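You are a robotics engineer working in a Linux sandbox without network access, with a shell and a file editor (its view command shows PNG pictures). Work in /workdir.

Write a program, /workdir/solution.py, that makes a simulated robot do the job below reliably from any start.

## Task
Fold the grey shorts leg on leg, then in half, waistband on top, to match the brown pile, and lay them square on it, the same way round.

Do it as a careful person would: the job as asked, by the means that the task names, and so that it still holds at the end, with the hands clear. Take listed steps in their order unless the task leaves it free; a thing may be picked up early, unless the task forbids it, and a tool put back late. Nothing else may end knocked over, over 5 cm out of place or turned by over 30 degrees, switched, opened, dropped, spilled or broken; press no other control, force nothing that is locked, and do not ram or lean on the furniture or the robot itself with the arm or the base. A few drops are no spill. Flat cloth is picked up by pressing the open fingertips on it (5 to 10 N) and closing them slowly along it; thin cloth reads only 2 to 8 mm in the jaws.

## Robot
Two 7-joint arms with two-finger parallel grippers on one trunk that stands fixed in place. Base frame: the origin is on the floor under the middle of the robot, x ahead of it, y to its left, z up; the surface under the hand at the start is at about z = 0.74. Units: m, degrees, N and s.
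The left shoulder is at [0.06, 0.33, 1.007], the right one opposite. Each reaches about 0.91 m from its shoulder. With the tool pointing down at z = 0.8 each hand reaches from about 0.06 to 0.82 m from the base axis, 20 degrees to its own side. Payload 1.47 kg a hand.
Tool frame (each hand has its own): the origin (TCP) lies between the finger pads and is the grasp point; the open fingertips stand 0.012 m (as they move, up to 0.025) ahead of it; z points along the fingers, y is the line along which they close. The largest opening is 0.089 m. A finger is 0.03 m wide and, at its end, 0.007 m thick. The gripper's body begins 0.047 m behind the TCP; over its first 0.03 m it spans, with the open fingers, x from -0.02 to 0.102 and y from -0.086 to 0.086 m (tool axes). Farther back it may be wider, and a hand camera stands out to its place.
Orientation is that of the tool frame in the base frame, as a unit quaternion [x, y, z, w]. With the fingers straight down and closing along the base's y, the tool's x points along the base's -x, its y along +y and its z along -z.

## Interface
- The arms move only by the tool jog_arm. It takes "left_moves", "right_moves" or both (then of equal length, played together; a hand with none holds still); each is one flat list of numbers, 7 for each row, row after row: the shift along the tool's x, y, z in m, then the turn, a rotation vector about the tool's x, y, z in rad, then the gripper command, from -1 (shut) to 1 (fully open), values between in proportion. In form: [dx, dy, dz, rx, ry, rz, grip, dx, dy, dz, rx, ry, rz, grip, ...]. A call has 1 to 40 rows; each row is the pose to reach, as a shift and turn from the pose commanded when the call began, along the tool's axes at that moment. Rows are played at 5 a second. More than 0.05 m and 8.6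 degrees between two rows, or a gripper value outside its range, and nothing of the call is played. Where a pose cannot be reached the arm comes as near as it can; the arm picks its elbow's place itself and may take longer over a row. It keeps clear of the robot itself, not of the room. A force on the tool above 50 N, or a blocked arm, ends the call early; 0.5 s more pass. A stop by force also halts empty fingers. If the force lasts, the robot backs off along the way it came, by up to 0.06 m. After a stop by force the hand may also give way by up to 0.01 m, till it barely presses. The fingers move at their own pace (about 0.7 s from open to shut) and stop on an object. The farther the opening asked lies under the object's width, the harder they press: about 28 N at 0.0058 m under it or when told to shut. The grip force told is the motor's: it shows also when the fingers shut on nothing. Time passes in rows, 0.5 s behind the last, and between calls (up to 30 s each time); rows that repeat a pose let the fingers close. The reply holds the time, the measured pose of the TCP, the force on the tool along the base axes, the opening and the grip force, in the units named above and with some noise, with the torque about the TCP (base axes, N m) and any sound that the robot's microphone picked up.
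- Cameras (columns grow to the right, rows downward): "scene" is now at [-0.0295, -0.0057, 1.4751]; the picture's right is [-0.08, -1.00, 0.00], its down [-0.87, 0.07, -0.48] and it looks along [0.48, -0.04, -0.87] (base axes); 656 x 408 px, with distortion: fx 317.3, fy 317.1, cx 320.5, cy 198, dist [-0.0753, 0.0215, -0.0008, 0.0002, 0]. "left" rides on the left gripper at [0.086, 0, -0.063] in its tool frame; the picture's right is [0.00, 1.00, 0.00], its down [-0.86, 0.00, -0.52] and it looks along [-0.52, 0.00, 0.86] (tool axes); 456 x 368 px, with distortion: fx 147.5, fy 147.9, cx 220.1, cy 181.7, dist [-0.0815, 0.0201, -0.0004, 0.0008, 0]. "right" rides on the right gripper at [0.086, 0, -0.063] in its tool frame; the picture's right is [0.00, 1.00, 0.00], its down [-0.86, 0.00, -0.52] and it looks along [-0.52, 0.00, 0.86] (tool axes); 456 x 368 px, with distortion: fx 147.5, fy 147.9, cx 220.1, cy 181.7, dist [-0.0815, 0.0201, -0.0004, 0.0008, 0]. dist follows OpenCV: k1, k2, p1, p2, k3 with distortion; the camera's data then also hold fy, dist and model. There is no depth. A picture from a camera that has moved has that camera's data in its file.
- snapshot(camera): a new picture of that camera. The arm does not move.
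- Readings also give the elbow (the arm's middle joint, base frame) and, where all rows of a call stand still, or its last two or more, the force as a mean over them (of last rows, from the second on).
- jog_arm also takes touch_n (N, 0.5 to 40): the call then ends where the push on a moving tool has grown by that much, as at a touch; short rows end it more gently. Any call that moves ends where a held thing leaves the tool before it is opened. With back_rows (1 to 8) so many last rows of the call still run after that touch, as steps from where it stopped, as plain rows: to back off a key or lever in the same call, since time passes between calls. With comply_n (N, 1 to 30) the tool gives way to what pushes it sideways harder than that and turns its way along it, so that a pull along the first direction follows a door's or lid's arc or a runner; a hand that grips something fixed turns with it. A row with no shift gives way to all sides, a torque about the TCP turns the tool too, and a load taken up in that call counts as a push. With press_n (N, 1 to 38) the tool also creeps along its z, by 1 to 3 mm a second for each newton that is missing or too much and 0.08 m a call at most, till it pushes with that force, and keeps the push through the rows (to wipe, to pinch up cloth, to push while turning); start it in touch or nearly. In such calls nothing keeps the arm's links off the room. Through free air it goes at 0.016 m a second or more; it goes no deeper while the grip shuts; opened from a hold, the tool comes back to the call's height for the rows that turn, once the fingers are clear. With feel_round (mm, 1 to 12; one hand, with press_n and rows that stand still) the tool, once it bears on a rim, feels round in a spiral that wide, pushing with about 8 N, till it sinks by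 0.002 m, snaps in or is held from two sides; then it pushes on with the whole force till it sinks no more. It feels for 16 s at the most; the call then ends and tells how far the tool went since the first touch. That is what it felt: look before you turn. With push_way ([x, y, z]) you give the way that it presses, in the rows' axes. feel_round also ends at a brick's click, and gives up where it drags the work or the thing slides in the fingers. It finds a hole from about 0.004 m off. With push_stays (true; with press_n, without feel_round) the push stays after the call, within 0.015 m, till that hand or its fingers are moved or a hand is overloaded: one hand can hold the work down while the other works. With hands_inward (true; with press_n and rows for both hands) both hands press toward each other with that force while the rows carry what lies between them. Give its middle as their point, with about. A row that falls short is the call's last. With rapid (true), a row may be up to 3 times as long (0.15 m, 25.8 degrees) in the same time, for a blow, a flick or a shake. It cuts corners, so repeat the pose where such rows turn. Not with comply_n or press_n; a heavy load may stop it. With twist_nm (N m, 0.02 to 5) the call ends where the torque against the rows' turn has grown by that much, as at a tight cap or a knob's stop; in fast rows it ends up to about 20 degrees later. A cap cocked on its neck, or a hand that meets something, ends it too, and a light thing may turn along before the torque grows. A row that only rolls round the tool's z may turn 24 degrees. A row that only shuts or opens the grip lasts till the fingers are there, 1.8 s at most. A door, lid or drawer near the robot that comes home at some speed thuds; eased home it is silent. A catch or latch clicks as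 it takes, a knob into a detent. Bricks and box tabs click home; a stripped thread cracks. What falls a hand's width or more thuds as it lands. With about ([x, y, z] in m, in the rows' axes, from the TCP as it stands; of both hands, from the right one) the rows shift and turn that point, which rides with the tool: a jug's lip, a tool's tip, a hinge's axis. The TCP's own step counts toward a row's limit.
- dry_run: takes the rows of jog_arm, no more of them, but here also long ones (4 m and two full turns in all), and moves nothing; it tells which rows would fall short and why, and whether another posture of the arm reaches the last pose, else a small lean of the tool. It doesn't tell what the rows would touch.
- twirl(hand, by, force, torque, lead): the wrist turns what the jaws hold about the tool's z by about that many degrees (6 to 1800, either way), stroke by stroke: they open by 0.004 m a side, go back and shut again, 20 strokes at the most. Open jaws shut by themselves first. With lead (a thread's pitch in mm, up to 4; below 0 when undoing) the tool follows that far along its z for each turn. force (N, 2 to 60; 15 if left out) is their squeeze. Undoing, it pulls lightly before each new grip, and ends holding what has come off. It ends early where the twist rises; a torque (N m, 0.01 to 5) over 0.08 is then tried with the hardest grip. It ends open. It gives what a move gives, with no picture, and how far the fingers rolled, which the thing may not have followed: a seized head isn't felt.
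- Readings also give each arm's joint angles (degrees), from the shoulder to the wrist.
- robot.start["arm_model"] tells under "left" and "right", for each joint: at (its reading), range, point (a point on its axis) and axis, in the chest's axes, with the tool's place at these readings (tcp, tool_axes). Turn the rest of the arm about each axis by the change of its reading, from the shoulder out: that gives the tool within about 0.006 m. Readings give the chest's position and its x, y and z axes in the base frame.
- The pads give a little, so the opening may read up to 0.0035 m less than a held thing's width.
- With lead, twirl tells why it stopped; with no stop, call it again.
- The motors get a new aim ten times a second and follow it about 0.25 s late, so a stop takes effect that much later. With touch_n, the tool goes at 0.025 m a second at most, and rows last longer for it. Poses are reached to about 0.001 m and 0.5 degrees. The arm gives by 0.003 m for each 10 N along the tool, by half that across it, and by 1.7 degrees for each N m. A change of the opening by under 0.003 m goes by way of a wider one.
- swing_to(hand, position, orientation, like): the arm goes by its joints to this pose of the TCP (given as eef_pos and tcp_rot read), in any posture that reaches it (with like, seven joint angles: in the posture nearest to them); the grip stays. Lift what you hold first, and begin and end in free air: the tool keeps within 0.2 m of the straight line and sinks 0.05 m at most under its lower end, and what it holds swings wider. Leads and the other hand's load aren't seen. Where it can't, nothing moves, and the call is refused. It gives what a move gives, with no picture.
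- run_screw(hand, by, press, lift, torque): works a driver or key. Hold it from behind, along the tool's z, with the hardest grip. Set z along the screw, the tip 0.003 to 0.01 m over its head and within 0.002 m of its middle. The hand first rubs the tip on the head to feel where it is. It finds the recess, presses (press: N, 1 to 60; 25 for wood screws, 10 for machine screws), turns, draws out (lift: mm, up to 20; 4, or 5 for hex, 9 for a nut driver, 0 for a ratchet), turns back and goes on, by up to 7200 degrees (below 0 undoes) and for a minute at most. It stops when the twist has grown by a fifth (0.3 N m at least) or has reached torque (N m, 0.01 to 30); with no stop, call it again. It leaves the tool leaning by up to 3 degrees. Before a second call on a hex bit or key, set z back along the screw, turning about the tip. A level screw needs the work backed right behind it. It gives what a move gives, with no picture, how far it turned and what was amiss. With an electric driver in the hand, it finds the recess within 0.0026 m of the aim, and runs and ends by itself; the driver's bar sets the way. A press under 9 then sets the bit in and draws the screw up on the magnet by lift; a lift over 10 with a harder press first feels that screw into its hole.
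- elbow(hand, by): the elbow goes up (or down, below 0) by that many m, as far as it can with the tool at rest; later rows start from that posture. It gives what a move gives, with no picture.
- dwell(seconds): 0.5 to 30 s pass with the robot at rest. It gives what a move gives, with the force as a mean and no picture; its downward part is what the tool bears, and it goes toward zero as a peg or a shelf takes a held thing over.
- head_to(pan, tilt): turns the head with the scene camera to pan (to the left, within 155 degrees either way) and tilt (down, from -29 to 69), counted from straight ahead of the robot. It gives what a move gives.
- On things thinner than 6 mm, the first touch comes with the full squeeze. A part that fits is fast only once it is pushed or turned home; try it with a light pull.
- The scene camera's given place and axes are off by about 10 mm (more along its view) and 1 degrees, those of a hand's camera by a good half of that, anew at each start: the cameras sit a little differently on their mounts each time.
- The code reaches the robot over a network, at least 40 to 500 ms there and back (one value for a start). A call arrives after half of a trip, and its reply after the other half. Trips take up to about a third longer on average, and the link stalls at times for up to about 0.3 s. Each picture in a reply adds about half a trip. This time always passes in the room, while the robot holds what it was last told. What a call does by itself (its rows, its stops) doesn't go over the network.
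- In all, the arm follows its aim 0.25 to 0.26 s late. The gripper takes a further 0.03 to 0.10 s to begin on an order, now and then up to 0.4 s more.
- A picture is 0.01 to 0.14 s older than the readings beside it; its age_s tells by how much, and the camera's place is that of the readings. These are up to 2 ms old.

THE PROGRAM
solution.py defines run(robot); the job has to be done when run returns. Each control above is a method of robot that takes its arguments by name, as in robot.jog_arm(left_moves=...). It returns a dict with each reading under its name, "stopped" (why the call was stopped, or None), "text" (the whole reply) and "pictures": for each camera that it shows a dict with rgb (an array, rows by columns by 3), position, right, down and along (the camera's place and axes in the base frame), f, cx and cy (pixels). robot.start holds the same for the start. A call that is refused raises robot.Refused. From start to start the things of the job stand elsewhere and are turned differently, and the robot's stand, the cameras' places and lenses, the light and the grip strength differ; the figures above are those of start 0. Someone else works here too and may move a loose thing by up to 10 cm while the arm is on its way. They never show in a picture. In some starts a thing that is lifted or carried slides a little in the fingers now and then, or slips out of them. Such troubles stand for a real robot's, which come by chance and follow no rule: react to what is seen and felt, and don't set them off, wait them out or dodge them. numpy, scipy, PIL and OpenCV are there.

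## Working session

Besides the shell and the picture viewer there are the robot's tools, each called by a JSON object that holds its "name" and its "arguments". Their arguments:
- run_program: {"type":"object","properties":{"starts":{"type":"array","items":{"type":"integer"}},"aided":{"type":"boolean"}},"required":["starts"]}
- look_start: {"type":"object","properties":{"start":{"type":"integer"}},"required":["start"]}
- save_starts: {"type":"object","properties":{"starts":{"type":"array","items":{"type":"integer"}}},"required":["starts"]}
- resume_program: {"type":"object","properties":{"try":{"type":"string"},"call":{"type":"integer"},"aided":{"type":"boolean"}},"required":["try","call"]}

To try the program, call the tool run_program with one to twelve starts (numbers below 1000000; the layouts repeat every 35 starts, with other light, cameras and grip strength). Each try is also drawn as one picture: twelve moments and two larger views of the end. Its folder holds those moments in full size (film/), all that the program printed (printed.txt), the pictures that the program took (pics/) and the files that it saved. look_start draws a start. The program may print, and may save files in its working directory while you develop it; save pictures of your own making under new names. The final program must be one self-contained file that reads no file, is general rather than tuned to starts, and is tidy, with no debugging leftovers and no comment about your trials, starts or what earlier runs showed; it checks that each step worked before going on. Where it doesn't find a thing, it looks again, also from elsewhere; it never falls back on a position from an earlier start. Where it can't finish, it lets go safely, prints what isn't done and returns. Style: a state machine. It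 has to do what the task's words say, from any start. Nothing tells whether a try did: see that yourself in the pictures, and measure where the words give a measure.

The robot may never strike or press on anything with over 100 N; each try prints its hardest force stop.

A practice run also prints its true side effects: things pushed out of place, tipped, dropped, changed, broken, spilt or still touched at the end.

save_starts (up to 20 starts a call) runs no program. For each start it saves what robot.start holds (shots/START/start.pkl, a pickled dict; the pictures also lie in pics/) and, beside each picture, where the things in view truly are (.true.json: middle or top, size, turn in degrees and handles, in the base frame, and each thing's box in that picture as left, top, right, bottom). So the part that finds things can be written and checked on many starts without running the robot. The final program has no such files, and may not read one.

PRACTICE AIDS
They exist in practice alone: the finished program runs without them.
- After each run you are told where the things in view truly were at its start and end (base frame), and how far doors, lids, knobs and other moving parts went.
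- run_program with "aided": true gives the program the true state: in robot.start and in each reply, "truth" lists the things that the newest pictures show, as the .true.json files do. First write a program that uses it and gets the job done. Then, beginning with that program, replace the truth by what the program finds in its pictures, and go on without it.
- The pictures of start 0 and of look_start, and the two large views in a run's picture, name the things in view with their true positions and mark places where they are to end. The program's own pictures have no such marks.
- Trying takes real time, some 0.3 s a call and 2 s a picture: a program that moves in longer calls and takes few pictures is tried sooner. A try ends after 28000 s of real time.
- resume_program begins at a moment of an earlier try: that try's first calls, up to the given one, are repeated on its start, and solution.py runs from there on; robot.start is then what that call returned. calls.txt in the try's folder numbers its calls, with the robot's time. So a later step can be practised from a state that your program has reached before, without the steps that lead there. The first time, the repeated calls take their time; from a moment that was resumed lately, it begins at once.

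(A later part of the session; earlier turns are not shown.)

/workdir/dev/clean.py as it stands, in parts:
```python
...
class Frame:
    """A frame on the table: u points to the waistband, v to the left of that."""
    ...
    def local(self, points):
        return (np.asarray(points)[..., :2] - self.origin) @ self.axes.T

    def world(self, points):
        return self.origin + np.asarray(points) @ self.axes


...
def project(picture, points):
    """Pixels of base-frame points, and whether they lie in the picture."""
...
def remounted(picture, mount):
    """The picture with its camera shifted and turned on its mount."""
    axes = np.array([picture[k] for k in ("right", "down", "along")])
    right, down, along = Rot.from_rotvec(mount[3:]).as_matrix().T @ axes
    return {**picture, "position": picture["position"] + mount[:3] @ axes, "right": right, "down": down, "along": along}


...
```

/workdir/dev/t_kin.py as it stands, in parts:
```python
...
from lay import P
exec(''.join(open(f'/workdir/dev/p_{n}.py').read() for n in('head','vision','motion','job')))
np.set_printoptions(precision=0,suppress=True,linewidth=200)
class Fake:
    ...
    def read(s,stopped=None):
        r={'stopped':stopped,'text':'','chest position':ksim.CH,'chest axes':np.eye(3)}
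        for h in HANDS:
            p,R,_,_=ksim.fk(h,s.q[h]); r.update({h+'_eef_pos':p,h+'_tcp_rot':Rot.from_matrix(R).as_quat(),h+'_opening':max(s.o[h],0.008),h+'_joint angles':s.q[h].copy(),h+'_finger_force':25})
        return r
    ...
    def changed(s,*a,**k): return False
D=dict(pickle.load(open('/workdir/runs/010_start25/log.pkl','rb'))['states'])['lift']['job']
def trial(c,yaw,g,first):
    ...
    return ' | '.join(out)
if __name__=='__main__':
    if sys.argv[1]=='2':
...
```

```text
   [66] jog_arm t=140.4 R [ 0.319 -0.492  1.081] o=88.8/0 F=[ 1. -0. -1.] 
   [67] snapshot {'camera': 'right'}
  0.377 x 0.347 m on a pile of 0.274 x 0.303 m, -38 mm along, 7 mm across, turned by 17 degrees
   [68] swing_to t=143.0 L [0.52  0.27  1.105] o=30.1/0 F=[ 1. -0.  0.] | R [ 0.52  -0.272  1.105] o=88.8/0 F=[ 1. -0.  0.] 
not done
real time 1093.3610532283783

start 5: the program ran to its end; ended at 140 s after 68 calls; force stops 0; side effects: none; picture: runs/012_start5/film.png
truly, at the start (base frame, m): grey work shorts middle [0.503, 0.02, 0.743], its own corners (two of the hem, then the upper outer ends) [[0.244, 0.32, 0.746], [0.288, -0.313, 0.746], [0.758, -0.161, 0.747], [0.73, 0.231, 0.751]], the middle of its top edge [0.744, 0.037, 0.742], 100% lying open; folded brown shorts middle [0.522, -0.528, 0.764], turned -95.0 degrees; folded brown shorts middle [0.528, -0.522, 0.748], turned -97.0 degrees
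truly, at the end (base frame, m): grey work shorts middle [0.488, -0.497, 0.782], its own corners (two of the hem, then the upper outer ends) [[0.525, -0.655, 0.773], [0.567, -0.675, 0.774], [0.641, -0.562, 0.776], [0.631, -0.559, 0.797]], the middle of its top edge [0.651, -0.376, 0.79], 32% lying open; folded brown shorts middle [0.522, -0.528, 0.764], turned -95.0 degrees; folded brown shorts middle [0.528, -0.522, 0.748], turned -97.0 degrees
/0 F=[-1. -1.  0.] 
   [48] snapshot {'camera': 'scene'}
       truth [0.513, -0.115, 0.746] own [[0.295, -0.293, 0.759], [0.289, -0.312, 0.742], [0.758, -0.157, 0.744], [0.748, -0.147, 0.765]] neck [0.743, 0.033, 0.755] top 0.77 open 0.51
   [49] jog_arm t=105.2 L [0.48  0.004 0.764] o=85.3/0 F=[-0. -0.  2.] touch
   [50] jog_arm t=107.6 R [ 0.494 -0.228  0.759] o=85.2/1 F=[-1. -0.  2.] touch
   [51] jog_arm t=112.4 L [0.483 0.005 0.772] o=10.5/27 F=[ 3. -0.  8.] | R [ 0.496 -0.228  0.77 ] o=11.5/28 F=[1. 1. 8.] 
lift
   [52] jog_arm t=116.0 L [0.483 0.003 1.059] o=9.9/24 F=[ 0.  1. -1.] | R [ 0.496 -0.227  1.066] o=8.3/20 F=[ 0.  0. -2.] 
   [53] snapshot {'camera': 'scene'}
       truth [0.485, -0.123, 0.944] own [[0.463, -0.28, 0.87], [0.489, -0.301, 0.853], [0.487, -0.187, 0.802], [0.513, -0.178, 0.812]] neck [0.503, -0.003, 0.802] top 1.076 open 0.08
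   [54] snapshot {'camera': 'right'}
carry
   [55] jog_arm t=122.5 L [ 0.619 -0.37   1.053] o=8.6/22 F=[ 0. -0. -1.] | R [ 0.61  -0.604  1.07 ] o=8.3/19 F=[ 0.  1. -0.] 
   [56] snapshot {'camera': 'scene'}
       truth [0.627, -0.498, 0.952] own [[0.573, -0.649, 0.874], [0.594, -0.675, 0.857], [0.641, -0.554, 0.809], [0.663, -0.54, 0.824]] neck [0.72, -0.4, 0.833] top 1.08 open 0.09
   [57] snapshot {'camera': 'right'}
lay
   [58] jog_arm t=127.5 L [ 0.43  -0.368  0.815] o=8.6/21 F=[-0. -0.  2.] | R [ 0.398 -0.601  0.817] o=7.8/18 F=[1. 0. 0.] 
   [59] snapshot {'camera': 'right'}
   [60] jog_arm t=128.8 L [ 0.43  -0.368  0.813] o=29.6/0 F=[ 0. -0.  0.] | R [ 0.398 -0.601  0.817] o=30.0/0 F=[ 1. -0.  0.] 
   [61] snapshot {'camera': 'right'}
   [62] jog_arm t=131.2 L [ 0.395 -0.365  0.853] o=29.6/0 F=[-0. -0.  0.] | R [ 0.361 -0.598  0.858] o=30.0/0 F=[-0. -0.  1.] 
   [63] jog_arm t=133.5 L [ 0.433 -0.307  0.951] o=29.6/0 F=[-0. -1. -0.] | R [ 0.422 -0.598  0.958] o=30.0/0 F=[ 0. -0.  0.] 
   [64] swing_to t=135.5 L [0.52  0.27  1.105] o=29.6/0 F=[ 0. -1.  0.] | R [ 0.422 -0.598  0.958] o=30.0/0 F=[-1. -1. -0.] 
inspect
   [65] swing_to t=137.4 L [0.52  0.27  1.105] o=29.6/0 F=[ 0. -0. -0.] | R [ 0.451 -0.514  1.081] o=30.0/0 F=[ 0.  0. -0.] 
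   [66] jog_arm t=138.6 R [ 0.45  -0.514  1.081] o=88.7/0 F=[-1. -0.  0.] 
   [67] snapshot {'camera': 'right'}
  0.284 x 0.308 m on a pile of 0.274 x 0.303 m, -24 mm along, 7 mm across, turned by 0 degrees
   [68] swing_to t=140.3 L [0.52  0.27  1.105] o=29.6/0 F=[-0.  0. -0.] | R [ 0.52  -0.269  1.105] o=88.7/0 F=[-0. -0. -0.] 
done
real time 1089.5035643577576

start 0: the program ran to its end; ended at 144 s after 68 calls; force stops 0; side effects: none; picture: runs/012_start0/film.png
truly, at the start (base frame, m): grey work shorts middle [0.503, 0.02, 0.743], its own corners (two of the hem, then the upper outer ends) [[0.244, 0.32, 0.746], [0.288, -0.313, 0.746], [0.758, -0.161, 0.747], [0.73, 0.231, 0.751]], the middle of its top edge [0.744, 0.037, 0.742], 100% lying open
truly, at the end (base frame, m): grey work shorts middle [0.387, -0.498, 0.782], its own corners (two of the hem, then the upper outer ends) [[0.484, -0.628, 0.773], [0.514, -0.641, 0.779], [0.538, -0.51, 0.774], [0.54, -0.508, 0.794]], the middle of its top edge [0.493, -0.332, 0.792], 30% lying open; folded brown shorts middle [0.417, -0.513, 0.764], turned -75.0 degrees; folded brown shorts middle [0.421, -0.506, 0.748], turned -78.0 degrees
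[-0.  0.  0.] 
   [48] snapshot {'camera': 'scene'}
       truth [0.512, -0.121, 0.745] own [[0.292, -0.307, 0.753], [0.289, -0.313, 0.742], [0.758, -0.156, 0.743], [0.745, -0.16, 0.761]] neck [0.743, 0.023, 0.76] top 0.77 open 0.51
   [49] jog_arm t=106.1 L [ 0.481 -0.003  0.766] o=82.2/1 F=[0. 0. 2.] touch
   [50] jog_arm t=108.7 R [ 0.496 -0.234  0.759] o=85.3/0 F=[-1. -0.  2.] touch
   [51] jog_arm t=115.9 L [ 0.484 -0.002  0.774] o=10.0/26 F=[ 1. -0. 10.] | R [ 0.498 -0.232  0.769] o=10.7/28 F=[ 2. -0.  7.] 
lift
   [52] jog_arm t=119.5 L [ 0.485 -0.002  1.06 ] o=9.0/23 F=[ 1. -1. -1.] | R [ 0.497 -0.234  1.065] o=9.9/28 F=[ 0.  0. -1.] 
   [53] snapshot {'camera': 'scene'}
       truth [0.485, -0.127, 0.945] own [[0.449, -0.269, 0.865], [0.488, -0.3, 0.85], [0.479, -0.182, 0.801], [0.505, -0.183, 0.816]] neck [0.514, -0.008, 0.809] top 1.077 open 0.08
   [54] snapshot {'camera': 'right'}
carry
   [55] jog_arm t=124.5 L [ 0.491 -0.343  1.066] o=9.0/22 F=[ 1.  0. -2.] | R [ 0.548 -0.569  1.072] o=8.1/23 F=[-0. -0. -1.] 
   [56] snapshot {'camera': 'scene'}
       truth [0.522, -0.465, 0.952] own [[0.519, -0.608, 0.868], [0.567, -0.631, 0.855], [0.538, -0.517, 0.807], [0.562, -0.511, 0.825]] neck [0.54, -0.341, 0.82] top 1.083 open 0.08
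   [57] snapshot {'camera': 'right'}
lay
   [58] jog_arm t=129.8 L [ 0.29  -0.396  0.816] o=9.0/23 F=[ 0. -0.  2.] | R [ 0.334 -0.622  0.816] o=8.1/23 F=[0. 1. 2.] 
   [59] snapshot {'camera': 'right'}
   [60] jog_arm t=131.3 L [ 0.289 -0.396  0.814] o=29.7/0 F=[ 0. -1.  0.] | R [ 0.334 -0.622  0.816] o=29.7/0 F=[-1. -1.  0.] 
   [61] snapshot {'camera': 'right'}
   [62] jog_arm t=133.6 L [ 0.256 -0.404  0.854] o=29.7/0 F=[ 0. -0. -1.] | R [ 0.3   -0.628  0.856] o=29.7/0 F=[-0. -0.  0.] 
   [63] jog_arm t=135.3 L [ 0.296 -0.344  0.956] o=29.7/0 F=[ 0.  0. -1.] | R [ 0.36  -0.629  0.956] o=29.7/0 F=[0. 0. 0.] 
   [64] swing_to t=137.4 L [0.52  0.27  1.105] o=29.7/0 F=[ 0. -0.  0.] | R [ 0.36  -0.629  0.957] o=29.7/0 F=[ 0. -0.  0.] 
inspect
   [65] swing_to t=139.2 L [0.52  0.27  1.105] o=29.7/0 F=[-0.  0. -0.] | R [ 0.345 -0.524  1.082] o=29.7/0 F=[-0.  0. -0.] 
   [66] jog_arm t=140.9 R [ 0.346 -0.526  1.081] o=88.6/0 F=[-0.  0.  0.] 
   [67] snapshot {'camera': 'right'}
  0.273 x 0.311 m on a pile of 0.274 x 0.303 m, -13 mm along, 3 mm across, turned by 2 degrees
   [68] swing_to t=143.6 L [0.52  0.27  1.105] o=29.7/0 F=[ 0. -0.  0.] | R [ 0.52  -0.271  1.105] o=88.6/0 F=[-1. -1.  0.] 
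done
real time 1164.167774438858

start 1: the program ran to its end; ended at 164 s after 68 calls; force stops 0; side effects: none; picture: runs/012_start1/film.png
truly, at the start (base frame, m): grey work shorts middle [0.503, 0.02, 0.743], its own corners (two of the hem, then the upper outer ends) [[0.244, 0.32, 0.746], [0.288, -0.313, 0.746], [0.758, -0.161, 0.747], [0.73, 0.231, 0.751]], the middle of its top edge [0.744, 0.037, 0.742], 100% lying open
truly, at the end (base frame, m): grey work shorts middle [0.416, -0.534, 0.782], its own corners (two of the hem, then the upper outer ends) [[0.528, -0.67, 0.774], [0.556, -0.662, 0.781], [0.566, -0.529, 0.774], [0.568, -0.534, 0.794]], the middle of its top edge [0.505, -0.362, 0.794], 30% lying open; folded brown shorts middle [0.449, -0.547, 0.764], turned -70.0 degrees; folded brown shorts middle [0.452, -0.539, 0.748], turned -73.0 degrees
0/0 F=[-0.  0.  0.] 
   [48] snapshot {'camera': 'scene'}
       truth [0.511, -0.124, 0.745] own [[0.286, -0.308, 0.754], [0.29, -0.313, 0.742], [0.759, -0.156, 0.743], [0.742, -0.166, 0.759]] neck [0.743, 0.016, 0.762] top 0.768 open 0.51
   [49] jog_arm t=120.1 L [ 0.483 -0.008  0.765] o=85.4/1 F=[-0. -0.  2.] touch
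   [50] jog_arm t=122.9 R [ 0.496 -0.236  0.759] o=85.2/0 F=[-1.  0.  2.] touch
   [51] jog_arm t=128.6 L [ 0.486 -0.009  0.773] o=11.6/25 F=[ 1. -1.  9.] | R [ 0.498 -0.235  0.769] o=8.3/21 F=[2. 0. 6.] 
lift
   [52] jog_arm t=132.5 L [ 0.486 -0.009  1.059] o=9.7/20 F=[ 0. -1. -1.] | R [ 0.497 -0.234  1.068] o=8.3/20 F=[ 0.  1. -1.] 
   [53] snapshot {'camera': 'scene'}
       truth [0.498, -0.128, 0.948] own [[0.474, -0.28, 0.863], [0.51, -0.292, 0.851], [0.513, -0.178, 0.804], [0.536, -0.188, 0.825]] neck [0.551, -0.01, 0.818] top 1.081 open 0.08
   [54] snapshot {'camera': 'right'}
carry
   [55] jog_arm t=138.9 L [ 0.509 -0.376  1.065] o=9.7/20 F=[ 1.  0. -2.] | R [ 0.582 -0.592  1.068] o=8.3/20 F=[-0.  1. -0.] 
   [56] snapshot {'camera': 'scene'}
       truth [0.548, -0.488, 0.954] own [[0.556, -0.64, 0.865], [0.6, -0.642, 0.849], [0.566, -0.527, 0.807], [0.589, -0.528, 0.826]] neck [0.58, -0.371, 0.829] top 1.081 open 0.07
   [57] snapshot {'camera': 'right'}
lay
   [58] jog_arm t=145.3 L [ 0.312 -0.447  0.817] o=9.7/20 F=[ 1. -1.  1.] | R [ 0.375 -0.661  0.819] o=8.3/20 F=[1. 1. 1.] 
   [59] snapshot {'camera': 'right'}
   [60] jog_arm t=147.8 L [ 0.311 -0.447  0.816] o=29.4/0 F=[-0.  0.  0.] | R [ 0.375 -0.661  0.818] o=30.5/0 F=[-0. -1.  1.] 
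   [61] snapshot {'camera': 'right'}
   [62] jog_arm t=151.2 L [ 0.278 -0.459  0.856] o=29.4/0 F=[ 0.  0. -1.] | R [ 0.342 -0.675  0.86 ] o=30.5/0 F=[0. 0. 0.] 
   [63] jog_arm t=153.2 L [ 0.318 -0.401  0.954] o=29.4/0 F=[0. 1. 1.] | R [ 0.4   -0.673  0.957] o=30.5/0 F=[ 0.  0. -0.] 
   [64] swing_to t=156.1 L [0.52  0.269 1.105] o=29.4/0 F=[ 1. -1. -1.] | R [ 0.399 -0.673  0.957] o=30.5/0 F=[0. 0. 1.] 
inspect
   [65] swing_to t=158.5 L [0.52  0.269 1.105] o=29.4/0 F=[ 0. -0.  0.] | R [ 0.379 -0.566  1.083] o=30.5/0 F=[ 0. -1. -0.] 
   [66] jog_arm t=160.4 R [ 0.378 -0.566  1.082] o=88.7/0 F=[-0. -1.  0.] 
   [67] snapshot {'camera': 'right'}
  0.272 x 0.304 m on a pile of 0.273 x 0.302 m, -15 mm along, 2 mm across, turned by 2 degrees
   [68] swing_to t=164.0 L [0.52  0.269 1.105] o=29.4/0 F=[ 0. -0.  0.] | R [ 0.52  -0.271  1.105] o=88.7/0 F=[ 0. -0. -1.] 
done
real time 1186.1016681194305

start 3: the program ran to its end; ended at 143 s after 68 calls; force stops 0; side effects: none; picture: runs/012_start3/film.png
truly, at the start (base frame, m): grey work shorts middle [0.503, 0.02, 0.743], its own corners (two of the hem, then the upper outer ends) [[0.244, 0.32, 0.746], [0.288, -0.313, 0.746], [0.758, -0.161, 0.747], [0.73, 0.231, 0.751]], the middle of its top edge [0.744, 0.037, 0.742], 100% lying open
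truly, at the end (base frame, m): grey work shorts middle [0.478, -0.517, 0.782], its own corners (two of the hem, then the upper outer ends) [[0.527, -0.655, 0.773], [0.565, -0.686, 0.775], [0.636, -0.565, 0.776], [0.622, -0.558, 0.797]], the middle of its top edge [0.618, -0.377, 0.788], 31% lying open; folded brown shorts middle [0.494, -0.539, 0.764], turned -87.0 degrees; folded brown shorts middle [0.5, -0.532, 0.748], turned -90.0 degrees
 o=84.6/0 F=[ 1.  0. -0.] 
   [48] snapshot {'camera': 'scene'}
       truth [0.512, -0.118, 0.746] own [[0.295, -0.306, 0.753], [0.29, -0.313, 0.742], [0.758, -0.155, 0.743], [0.745, -0.154, 0.763]] neck [0.742, 0.03, 0.757] top 0.77 open 0.51
   [49] jog_arm t=106.5 L [0.48  0.001 0.764] o=85.6/1 F=[0. 0. 2.] touch
   [50] jog_arm t=109.0 R [ 0.498 -0.231  0.759] o=85.0/1 F=[-1. -1.  3.] touch
   [51] jog_arm t=114.1 L [0.483 0.002 0.772] o=10.0/27 F=[ 1.  0. 11.] | R [ 0.5   -0.23   0.769] o=11.4/28 F=[1. 1. 7.] 
lift
   [52] jog_arm t=117.8 L [0.481 0.002 1.061] o=8.5/22 F=[ 0. -0. -1.] | R [ 0.499 -0.23   1.067] o=11.1/28 F=[-1.  0. -1.] 
   [53] snapshot {'camera': 'scene'}
       truth [0.487, -0.123, 0.947] own [[0.452, -0.26, 0.865], [0.497, -0.294, 0.848], [0.494, -0.18, 0.802], [0.515, -0.173, 0.819]] neck [0.522, -0.004, 0.814] top 1.077 open 0.07
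   [54] snapshot {'camera': 'right'}
carry
   [55] jog_arm t=124.0 L [ 0.591 -0.389  1.053] o=8.1/22 F=[ 1. -0. -2.] | R [ 0.609 -0.62   1.07 ] o=11.1/28 F=[-1.  0. -1.] 
   [56] snapshot {'camera': 'scene'}
       truth [0.61, -0.515, 0.953] own [[0.569, -0.648, 0.866], [0.609, -0.686, 0.852], [0.633, -0.566, 0.807], [0.649, -0.551, 0.829]] neck [0.701, -0.415, 0.845] top 1.081 open 0.09
   [57] snapshot {'camera': 'right'}
lay
   [58] jog_arm t=129.3 L [ 0.394 -0.394  0.818] o=8.1/23 F=[ 2. -0.  2.] | R [ 0.392 -0.628  0.819] o=11.1/28 F=[ 0. -0.  1.] 
   [59] snapshot {'camera': 'right'}
   [60] jog_arm t=130.9 L [ 0.393 -0.394  0.816] o=30.2/0 F=[ 0. -0.  0.] | R [ 0.392 -0.628  0.819] o=29.9/0 F=[-0. -0.  0.] 
   [61] snapshot {'camera': 'right'}
   [62] jog_arm t=133.3 L [ 0.358 -0.395  0.856] o=30.2/0 F=[ 0. -1. -0.] | R [ 0.357 -0.63   0.859] o=29.9/0 F=[0. 0. 1.] 
   [63] jog_arm t=135.2 L [ 0.399 -0.336  0.954] o=30.2/0 F=[-0.  0. -0.] | R [ 0.418 -0.628  0.958] o=29.9/0 F=[ 0. -0.  0.] 
   [64] swing_to t=137.2 L [0.519 0.27  1.105] o=30.2/0 F=[0. 1. 0.] | R [ 0.417 -0.629  0.958] o=29.9/0 F=[-0.  1.  0.] 
inspect
   [65] swing_to t=139.2 L [0.52  0.27  1.105] o=30.2/0 F=[ 1. -0. -0.] | R [ 0.421 -0.535  1.082] o=29.9/0 F=[ 0.  0. -0.] 
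   [66] jog_arm t=140.5 R [ 0.421 -0.534  1.082] o=88.4/0 F=[-0.  0. -0.] 
   [67] snapshot {'camera': 'right'}
  0.275 x 0.308 m on a pile of 0.272 x 0.302 m, -3 mm along, -1 mm across, turned by 1 degrees
   [68] swing_to t=143.1 L [0.52  0.27  1.105] o=30.2/0 F=[0. 1. 0.] | R [ 0.52  -0.272  1.105] o=88.4/0 F=[0. 1. 0.] 
done
real time 1062.7456059455872

start 6: the program ran to its end; ended at 153 s after 68 calls; force stops 0; side effects: none; picture: runs/012_start6/film.png
truly, at the start (base frame, m): grey work shorts middle [0.553, 0.07, 0.743], its own corners (two of the hem, then the upper outer ends) [[0.293, 0.37, 0.746], [0.338, -0.263, 0.746], [0.808, -0.111, 0.747], [0.78, 0.281, 0.751]], the middle of its top edge [0.794, 0.087, 0.742], 100% lying open
truly, at the end (base frame, m): grey work shorts middle [0.513, -0.439, 0.782], its own corners (two of the hem, then the upper outer ends) [[0.559, -0.598, 0.773], [0.602, -0.605, 0.776], [0.658, -0.486, 0.774], [0.662, -0.492, 0.794]], the middle of its top edge [0.662, -0.308, 0.793], 31% lying open; folded brown shorts middle [0.533, -0.462, 0.764], turned -90.0 degrees; folded brown shorts middle [0.539, -0.456, 0.748], turned -93.0 degrees
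.  0.  0.] 
   [48] snapshot {'camera': 'scene'}
       truth [0.565, -0.076, 0.745] own [[0.349, -0.265, 0.756], [0.34, -0.264, 0.742], [0.809, -0.107, 0.742], [0.802, -0.113, 0.762]] neck [0.793, 0.07, 0.761] top 0.769 open 0.51
   [49] jog_arm t=113.8 L [0.535 0.039 0.765] o=84.8/0 F=[ 0. -1.  1.] touch
   [50] jog_arm t=116.3 R [ 0.551 -0.187  0.76 ] o=84.6/0 F=[-1. -1.  2.] touch
   [51] jog_arm t=123.6 L [0.537 0.038 0.773] o=10.9/24 F=[ 2. -1.  8.] | R [ 0.552 -0.186  0.769] o=10.5/22 F=[-0.  0.  8.] 
lift
   [52] jog_arm t=127.3 L [0.536 0.04  1.06 ] o=10.1/23 F=[ 0.  0. -1.] | R [ 0.55  -0.186  1.065] o=9.8/21 F=[-0.  1. -1.] 
   [53] snapshot {'camera': 'scene'}
       truth [0.541, -0.08, 0.947] own [[0.507, -0.236, 0.869], [0.551, -0.241, 0.846], [0.542, -0.127, 0.803], [0.579, -0.135, 0.819]] neck [0.563, 0.044, 0.81] top 1.076 open 0.08
   [54] snapshot {'camera': 'right'}
carry
   [55] jog_arm t=133.3 L [ 0.64  -0.326  1.059] o=9.3/20 F=[ 0.  1. -2.] | R [ 0.645 -0.549  1.071] o=9.8/21 F=[ 1.  0. -1.] 
   [56] snapshot {'camera': 'scene'}
       truth [0.651, -0.446, 0.955] own [[0.602, -0.597, 0.875], [0.641, -0.608, 0.852], [0.665, -0.488, 0.81], [0.687, -0.493, 0.827]] neck [0.735, -0.347, 0.836] top 1.082 open 0.08
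   [57] snapshot {'camera': 'right'}
lay
   [58] jog_arm t=139.0 L [ 0.443 -0.319  0.815] o=9.3/20 F=[ 0. -1.  1.] | R [ 0.428 -0.543  0.817] o=9.6/20 F=[-0.  1.  1.] 
   [59] snapshot {'camera': 'right'}
   [60] jog_arm t=140.7 L [ 0.443 -0.319  0.814] o=30.6/0 F=[ 0. -0.  0.] | R [ 0.428 -0.544  0.817] o=30.0/0 F=[-1.  0.  0.] 
   [61] snapshot {'camera': 'right'}
   [62] jog_arm t=143.4 L [ 0.405 -0.317  0.854] o=30.6/0 F=[ 0. -0. -0.] | R [ 0.392 -0.543  0.858] o=29.8/0 F=[ 0. -0.  0.] 
   [63] jog_arm t=145.2 L [ 0.446 -0.258  0.953] o=30.6/0 F=[-1. -0.  0.] | R [ 0.45  -0.542  0.958] o=29.8/0 F=[-0. -1. -0.] 
   [64] swing_to t=147.4 L [0.52  0.27  1.105] o=30.6/0 F=[ 0. -0.  1.] | R [ 0.45  -0.542  0.957] o=29.8/0 F=[ 0. -0.  2.] 
inspect
   [65] swing_to t=149.6 L [0.52  0.27  1.105] o=30.6/0 F=[-0. -0. -0.] | R [ 0.463 -0.457  1.082] o=29.8/0 F=[ 0.  0. -1.] 
   [66] jog_arm t=150.9 R [ 0.462 -0.456  1.081] o=89.1/0 F=[ 0. -0.  1.] 
   [67] snapshot {'camera': 'right'}
  0.278 x 0.306 m on a pile of 0.273 x 0.303 m, -8 mm along, 1 mm across, turned by 1 degrees
   [68] swing_to t=152.9 L [0.52  0.27  1.105] o=30.6/0 F=[-0. -1.  0.] | R [ 0.52  -0.27   1.105] o=89.1/0 F=[ 0.  0. -0.] 
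done
real time 1171.3595678806305
```

```bash
cd /workdir; grep -h -B3 -A6 STOP runs/012_start28/printed.txt | cut -c1-260 | head -14; grep -l MOVED runs/012*/printed.txt; grep -c trouble runs/012*/printed.txt | grep -v ':0'; cat > dev/fin.py <<'E'
"""fin.py PREFIX cam index [box] : one crop per try, labelled"""
import sys,glob
from PIL import Image,ImageDraw
pre,cam,k=sys.argv[1],sys.argv[2],int(sys.argv[3])
box=tuple(map(int,sys.argv[4:8])) if len(sys.argv)>4 else (135,95,315,275)
runs=sorted(glob.glob(f'/workdir/runs/{pre}*'),key=lambda r:int(r.split('start')[-1]))
cols=4; w=360; h=int(w*(box[3]-box[1])/(box[2]-box[0]))
W=Image.new('RGB',(w*cols,h*((len(runs)+cols-1)//cols)))
for i,r in enumerate(runs):
    ps=sorted(glob.glob(f'{r}/pics/*_{cam}.png'))
    try: im=Image.open(ps[k]).convert('RGB').crop(box).resize((w,h),Image.LANCZOS)
    except IndexError: continue
    ImageDraw.Draw(im).text((4,4),r.split('start')[-1],fill=(255,255,0)); W.paste(im,(w*(i%cols),h*(i//cols)))
W.save('/workdir/out/s.png')
E
python3 dev/fin.py 012 right -1
```

```text
    half Frame(origin=array([0.747, 0.128]), yaw=np.float64(4.440328522515259)) 0.4783649077614513
measure_pile
   [39] jog_arm t=99.6 R [ 0.467 -0.381  0.835] o=0.2/18 F=[-0.  0.  1.] 
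   [40] jog_arm t=102.9 R [ 0.469 -0.381  0.793] o=0.2/16 F=[-2.  1.  4.] STOP stopped in row 6 (right hand): the force on the tool passed its limit at 50 N (the readings are from after the stop); the commanded pose is now the measured one stops so far: 1, the
   [41] jog_arm t=104.6 R [ 0.468 -0.382  0.894] o=0.2/18 F=[0. 1. 0.]  stops so far: 1, the hardest at 50 N
   [42] swing_to t=106.4 L [0.521 0.269 1.105] o=35.3/0 F=[-0. -0. -0.] | R [ 0.396 -0.382  1.069] o=0.2/18 F=[-1. -0.  0.]  stops so far: 1, the hardest at 50 N
   [43] jog_arm t=107.9 R [ 0.398 -0.381  1.069] o=88.9/0 F=[ 0. -0.  0.]  stops so far: 1, the hardest at 50 N
   [44] snapshot {'camera': 'right'}
    pile Frame(origin=array([ 0.468, -0.39 ]), yaw=np.float64(4.892853106743352)) 0.27361000411564584 0.3033799711996639 0.7714002499985
take_middle
```

View /workdir/out/s.png

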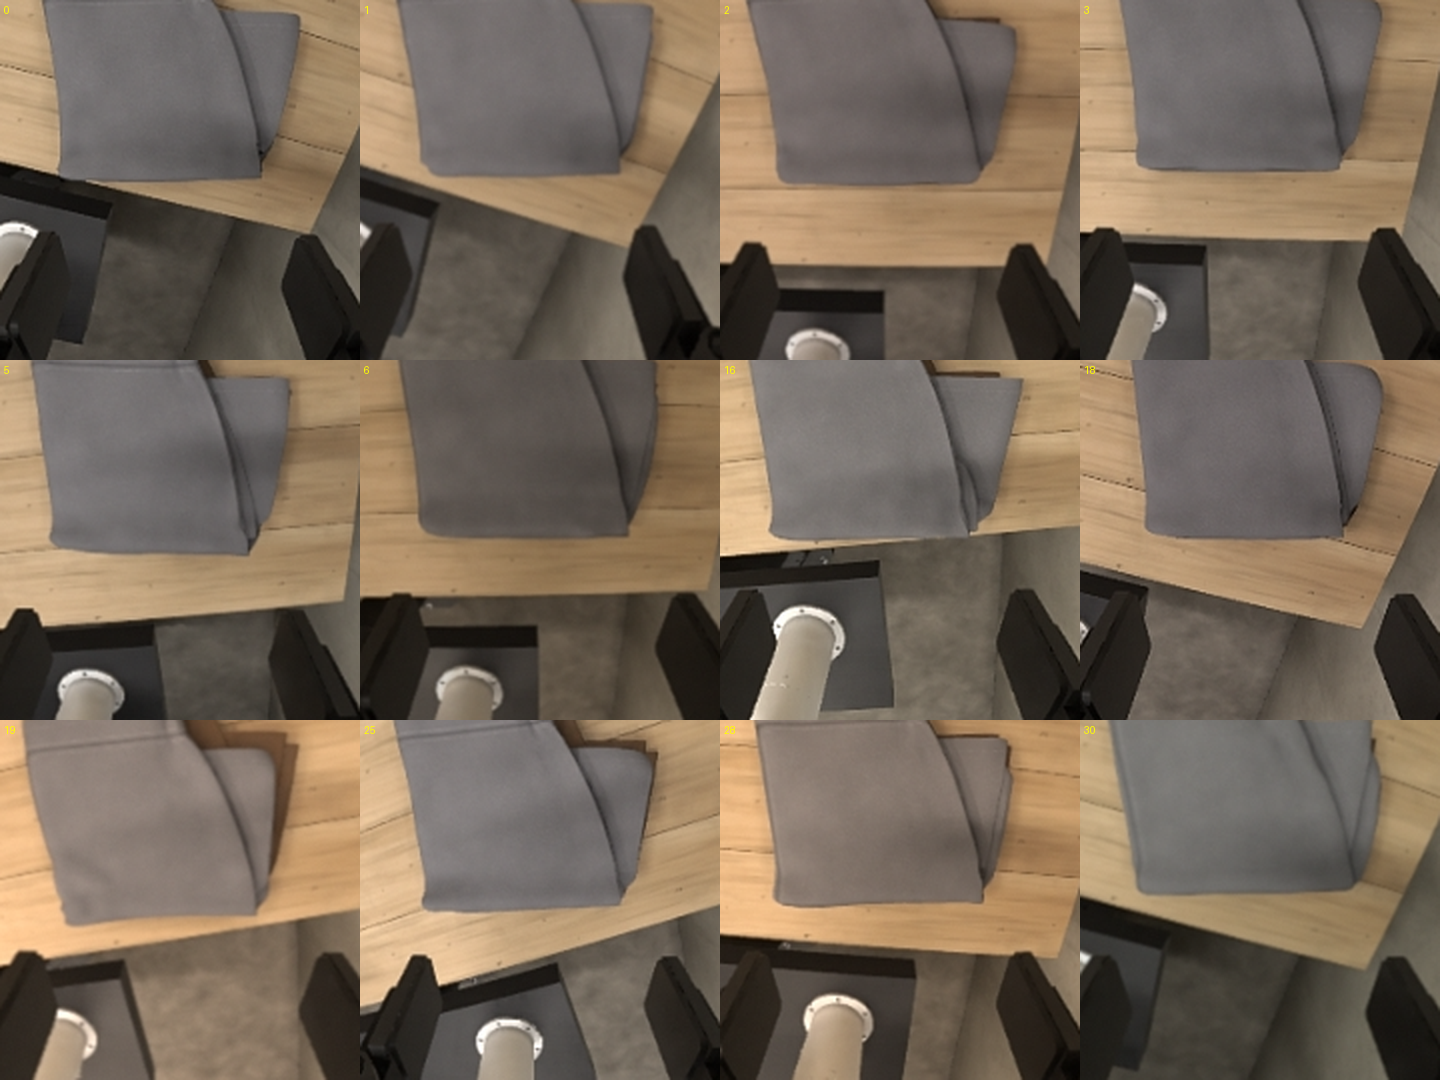

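```bash
cd /workdir; cat > dev/ev.py <<'E'
"""ev.py PREFIX: last picture of the right camera, rectified into the pile's frame, with the pile's outline."""
import sys,glob,json,pickle
exec(''.join(open(f'/workdir/dev/p_{n}.py').read() for n in('head','vision')))
def load(p):
    j=json.load(open(p[:-4]+'.json')); j={k:(np.array(v) if isinstance(v,list) else v) for k,v in j.items()}
    j['rgb']=cv2.imread(p)[:,:,::-1].copy(); return j
if __name__=='__main__':
  runs=sorted(glob.glob(f'/workdir/runs/{sys.argv[1]}*'),key=lambda r:int(r.split('start')[-1])); ims=[]
  for r in runs:
    d=pickle.load(open(r+'/log.pkl','rb')); J=d['states'][-1][1]['job']
    if not J['pile']: continue
    pk=J['pile'][2]; F=Frame(**pk['frame'][2])
    pic=remounted(load(sorted(glob.glob(r+'/pics/*_right.png'))[-1]),J['mounts']['right'])
    s=np.linspace(0.21,-0.21,336); U,V=np.meshgrid(s,s,indexing='ij')
    pts=np.dstack([F.world(np.dstack([U,V])),np.full(U.shape,0.783)]); c,w,_=project(pic,pts)
    im=cv2.remap(pic['rgb'],c.astype(np.float32),w.astype(np.float32),cv2.INTER_CUBIC)[:,:,::-1].copy()
    o=((0.21-F.local(pk['outline']))/0.42*335)[:,::-1].astype(np.int32); cv2.polylines(im,[o],True,(0,255,255),1)
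    cv2.putText(im,r.split('start')[-1],(4,14),0,0.5,(0,0,255),1); ims.append(im)
  ims+=[ims[0]*0]*(-len(ims)%4)
  cv2.imwrite('/workdir/out/s.png',np.vstack([np.hstack(ims[i:i+4]) for i in range(0,len(ims),4)]))
E
python3 dev/ev.py 012; grep -h "^    pile" runs/012_start{19,25,2,16}/printed.txt;  grep -h "THING.*brown" runs/012_start{19,25,2,16}/printed.txt
```

```text
    pile Frame(origin=array([ 0.448, -0.603]), yaw=np.float64(-10.249266104462988)) 0.2749934686229457 0.30406202110428054 0.7717002499985
    pile Frame(origin=array([ 0.475, -0.523]), yaw=np.float64(-18.55887430310617)) 0.2731451875390526 0.30272142235320076 0.7722
    pile Frame(origin=array([ 0.59 , -0.473]), yaw=np.float64(0.3797376179918447)) 0.273080160972529 0.3030842127754557 0.7728001999991999
    pile Frame(origin=array([ 0.392, -0.498]), yaw=np.float64(-4.894046568576803)) 0.27419852274047396 0.3030136674817785 0.7713
       THING folded brown shorts [0.444, -0.607, 0.764] -99.0
       THING folded brown shorts [0.451, -0.602, 0.748] -102.0
       THING folded brown shorts [0.472, -0.528, 0.764] -107.0
       THING folded brown shorts [0.479, -0.524, 0.748] -110.0
       THING folded brown shorts [0.588, -0.477, 0.764] -88.0
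       THING folded brown shorts [0.594, -0.47, 0.748] -91.0
       THING folded brown shorts [0.39, -0.505, 0.764] -94.0
       THING folded brown shorts [0.396, -0.499, 0.748] -97.0
```

View /workdir/out/s.png

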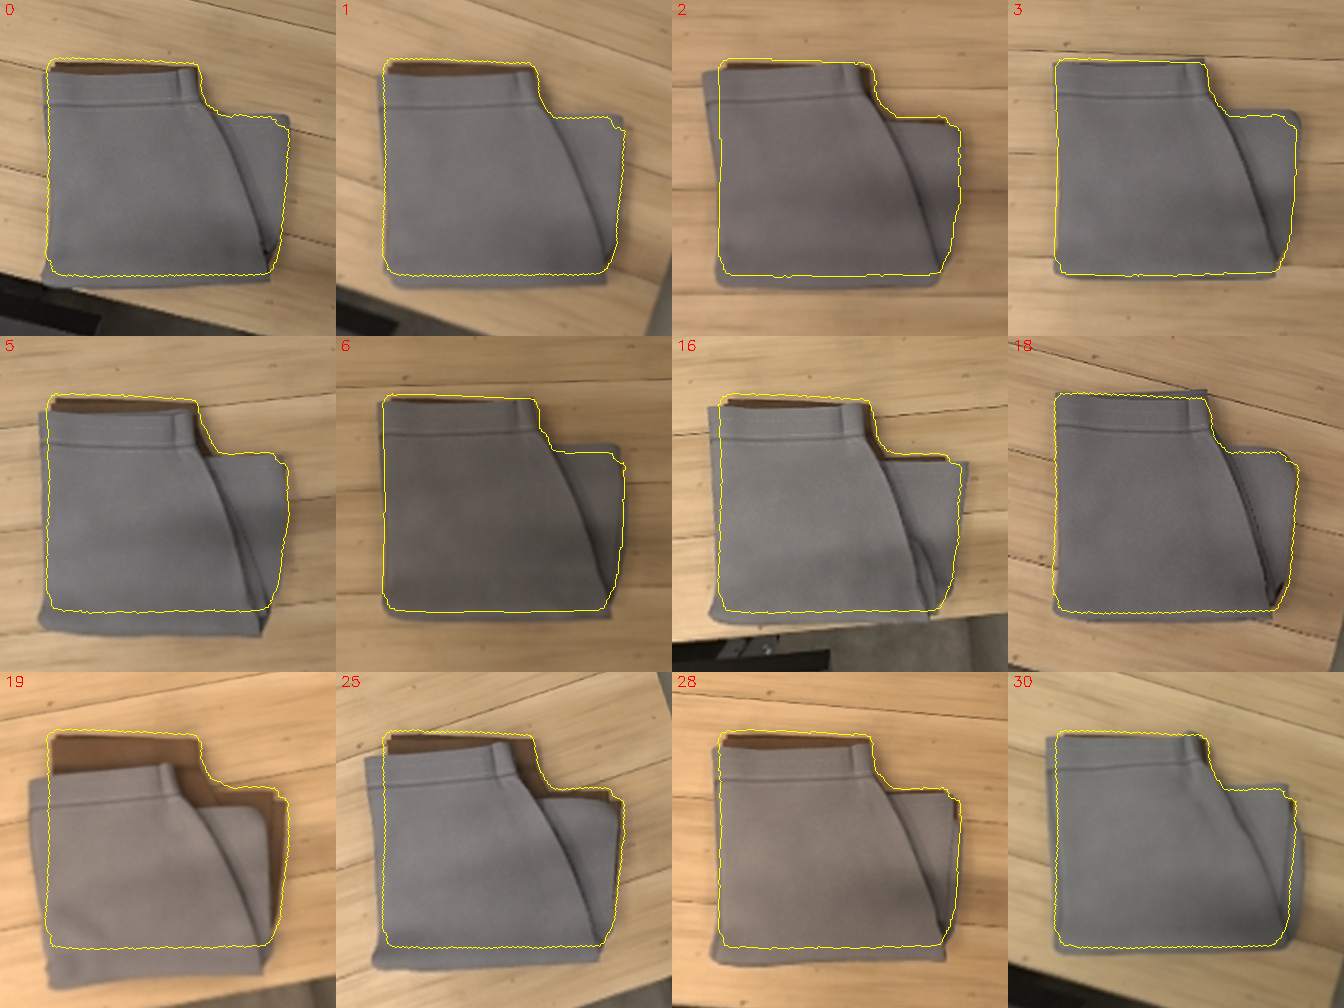

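```bash
cd /workdir; python3 - <<'E'
from PIL import Image
import glob
W=Image.new('RGB',(1440,3*300))
for j,s in enumerate((3,19,28)):
    ps=sorted(glob.glob(f'runs/012_start{s}/pics/*_right.png'))[-5:-1]; sc=sorted(glob.glob(f'runs/012_start{s}/pics/*_scene.png'))[-2:]
    W.paste(Image.open(sc[0]).crop((220,0,500,260)).resize((323,300)),(0,300*j))
    W.paste(Image.open(sc[1]).crop((340,0,620,260)).resize((323,300)),(323,300*j))
    W.paste(Image.open(ps[1]).crop((70,40,370,340)),(646,300*j))
    W.paste(Image.open(ps[3]).crop((0,60,330,260)).resize((494,300)),(946,300*j))
W.save('out/s.png')
E
```

```text
(no output)
```

View /workdir/out/s.png

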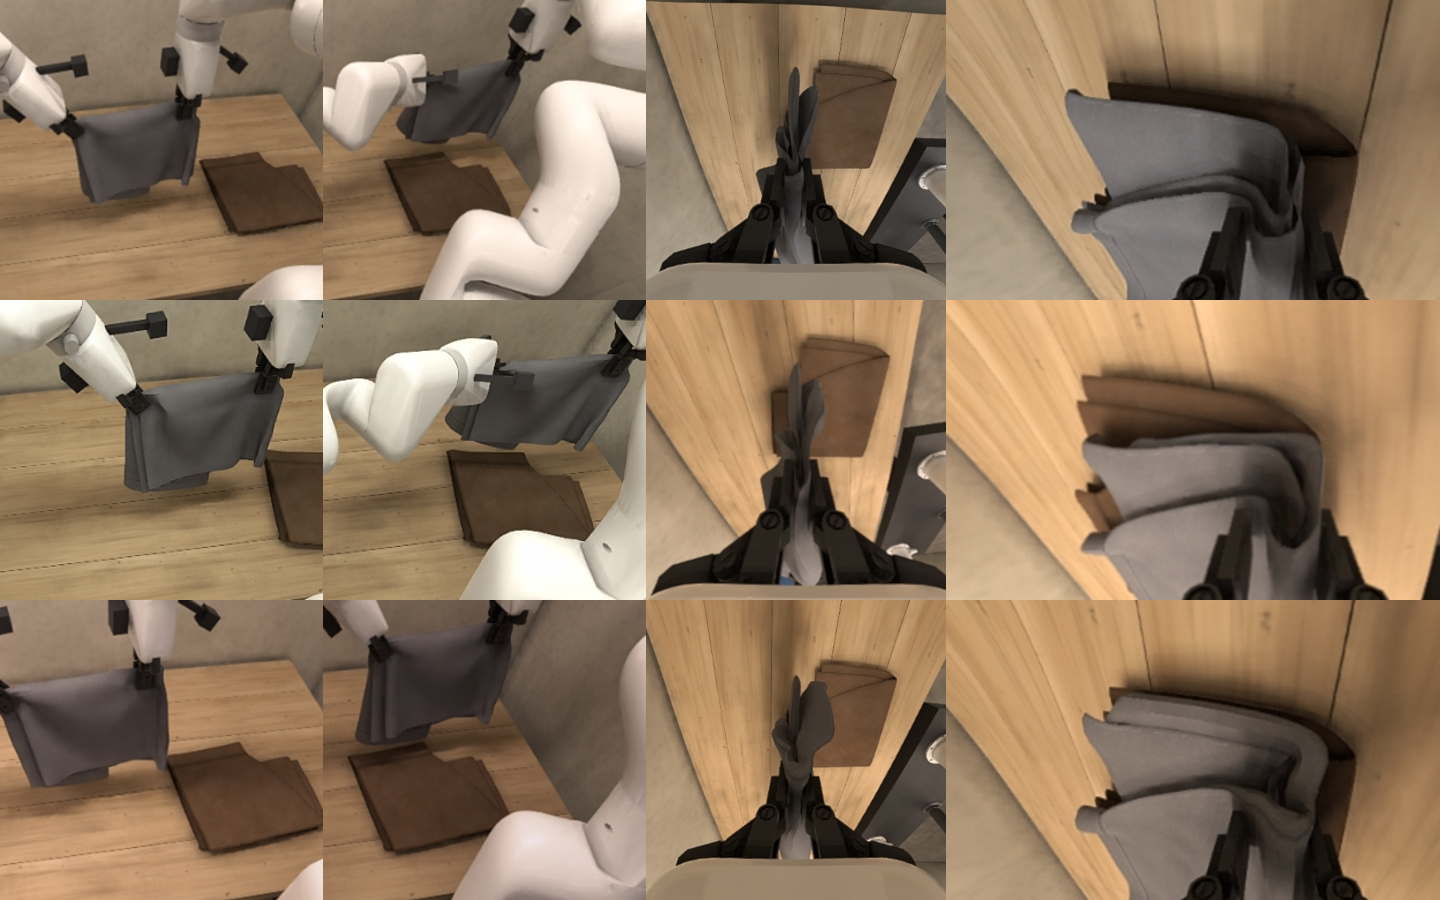

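```bash
cd /workdir; cat > dev/ev1.py <<'E'
"""ev1.py PREFIX [k]: scene picture after smoothing, rectified in the half's frame."""
exec(open('/workdir/dev/ev.py').read().split("if __name__")[0])
runs=sorted(glob.glob(f'/workdir/runs/{sys.argv[1]}*'),key=lambda r:int(r.split('start')[-1])); ims=[]
for r in runs:
    d=pickle.load(open(r+'/log.pkl','rb')); J=d['states'][-1][1]['job']
    if not J['half']: continue
    F=Frame(**J['half'][2]['frame'][2]); cam=sys.argv[3] if len(sys.argv)>3 else 'scene'
    pic=remounted(load(sorted(glob.glob(r+f'/pics/*_{cam}.png'))[int(sys.argv[2])]),J['mounts'][cam])
    U,V=np.meshgrid(np.arange(0.03,-0.52,-0.0015),np.arange(0.02,-0.34,-0.0015),indexing='ij')
    pts=np.dstack([F.world(np.dstack([U,V])),np.full(U.shape,0.75)]); c,w,_=project(pic,pts)
    im=cv2.remap(pic['rgb'],c.astype(np.float32),w.astype(np.float32),cv2.INTER_CUBIC)[:,:,::-1].copy()
    cv2.putText(im,r.split('start')[-1],(190,14),0,0.5,(0,0,255),1); ims.append(im)
ims+=[ims[0]*0]*(-len(ims)%6)
cv2.imwrite('/workdir/out/s.png',np.vstack([np.hstack(ims[i:i+6]) for i in range(0,len(ims),6)]))
E
python3 dev/ev1.py 012 -4; grep -h -E "^   \[(14|15|16|21|22|23)\]" runs/012_start{0,1,2,18,28,30}/printed.txt | cut -c1-170 | grep -E "\[(15|22|23)\]"
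```

```text
   [15] jog_arm t=26.5 R [0.275 0.263 0.788] o=2.7/28 F=[ 1. -1. -0.] 
   [22] jog_arm t=45.4 L [ 0.722 -0.106  0.785] o=3.1/28 F=[0. 0. 1.] | R [ 0.316 -0.262  0.788] o=2.7/28 F=[-0.  0. -1.] 
   [23] jog_arm t=46.8 L [ 0.722 -0.106  0.785] o=34.7/0 F=[-1. -0. -0.] | R [ 0.316 -0.262  0.788] o=34.9/0 F=[-0. -1.  1.] 
   [15] jog_arm t=31.5 R [0.277 0.261 0.789] o=3.6/28 F=[ 0. -0. -0.] 
   [22] jog_arm t=52.2 L [ 0.723 -0.108  0.783] o=8.4/9 F=[-1.  0.  1.] | R [ 0.317 -0.263  0.789] o=3.6/28 F=[ 1. -0.  0.] 
   [23] jog_arm t=54.0 L [ 0.723 -0.108  0.783] o=35.2/0 F=[-0.  0. -0.] | R [ 0.317 -0.262  0.789] o=35.0/0 F=[-0.  0.  1.] 
   [15] jog_arm t=26.8 R [0.327 0.313 0.789] o=3.4/3 F=[-0.  1. -0.] 
   [22] jog_arm t=44.6 L [ 0.769 -0.056  0.786] o=8.1/26 F=[-0.  0.  1.] | R [ 0.368 -0.21   0.787] o=3.4/3 F=[-1.  0.  0.] 
   [23] jog_arm t=45.8 L [ 0.769 -0.056  0.785] o=35.1/0 F=[ 0.  1. -0.] | R [ 0.368 -0.21   0.787] o=34.4/0 F=[-1. -0.  0.] 
   [15] jog_arm t=31.5 R [0.273 0.214 0.789] o=3.5/28 F=[ 1. -1. -0.] 
   [22] jog_arm t=53.8 L [ 0.719 -0.154  0.784] o=8.0/27 F=[ 0. -1.  1.] | R [ 0.315 -0.31   0.788] o=3.5/28 F=[ 0.  0. -0.] 
   [23] jog_arm t=55.4 L [ 0.719 -0.153  0.783] o=34.7/0 F=[0. 0. 0.] | R [ 0.315 -0.31   0.788] o=34.4/0 F=[-0. -0. -0.] 
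   [15] jog_arm t=32.8 R [0.282 0.365 0.787] o=3.0/22 F=[ 2. -1. -0.] 
   [22] jog_arm t=53.0 L [ 0.727 -0.011  0.788] o=7.8/21 F=[-1. -0. -0.] | R [ 0.316 -0.161  0.788] o=3.0/22 F=[-1.  1. -0.] 
   [23] jog_arm t=54.9 L [ 0.727 -0.011  0.787] o=35.3/0 F=[-0.  0. -0.] | R [ 0.317 -0.161  0.788] o=34.8/0 F=[-1.  0. -0.] 
   [15] jog_arm t=32.8 R [0.275 0.261 0.789] o=4.0/28 F=[ 0.  0. -0.] 
   [22] jog_arm t=54.1 L [ 0.72  -0.11   0.787] o=6.3/10 F=[-1. -1.  0.] | R [ 0.314 -0.262  0.789] o=4.0/28 F=[-0.  1.  0.] 
   [23] jog_arm t=55.9 L [ 0.72  -0.11   0.787] o=35.3/0 F=[ 1. -1.  2.] | R [ 0.314 -0.262  0.789] o=34.8/0 F=[ 0.  0. -0.] 
```

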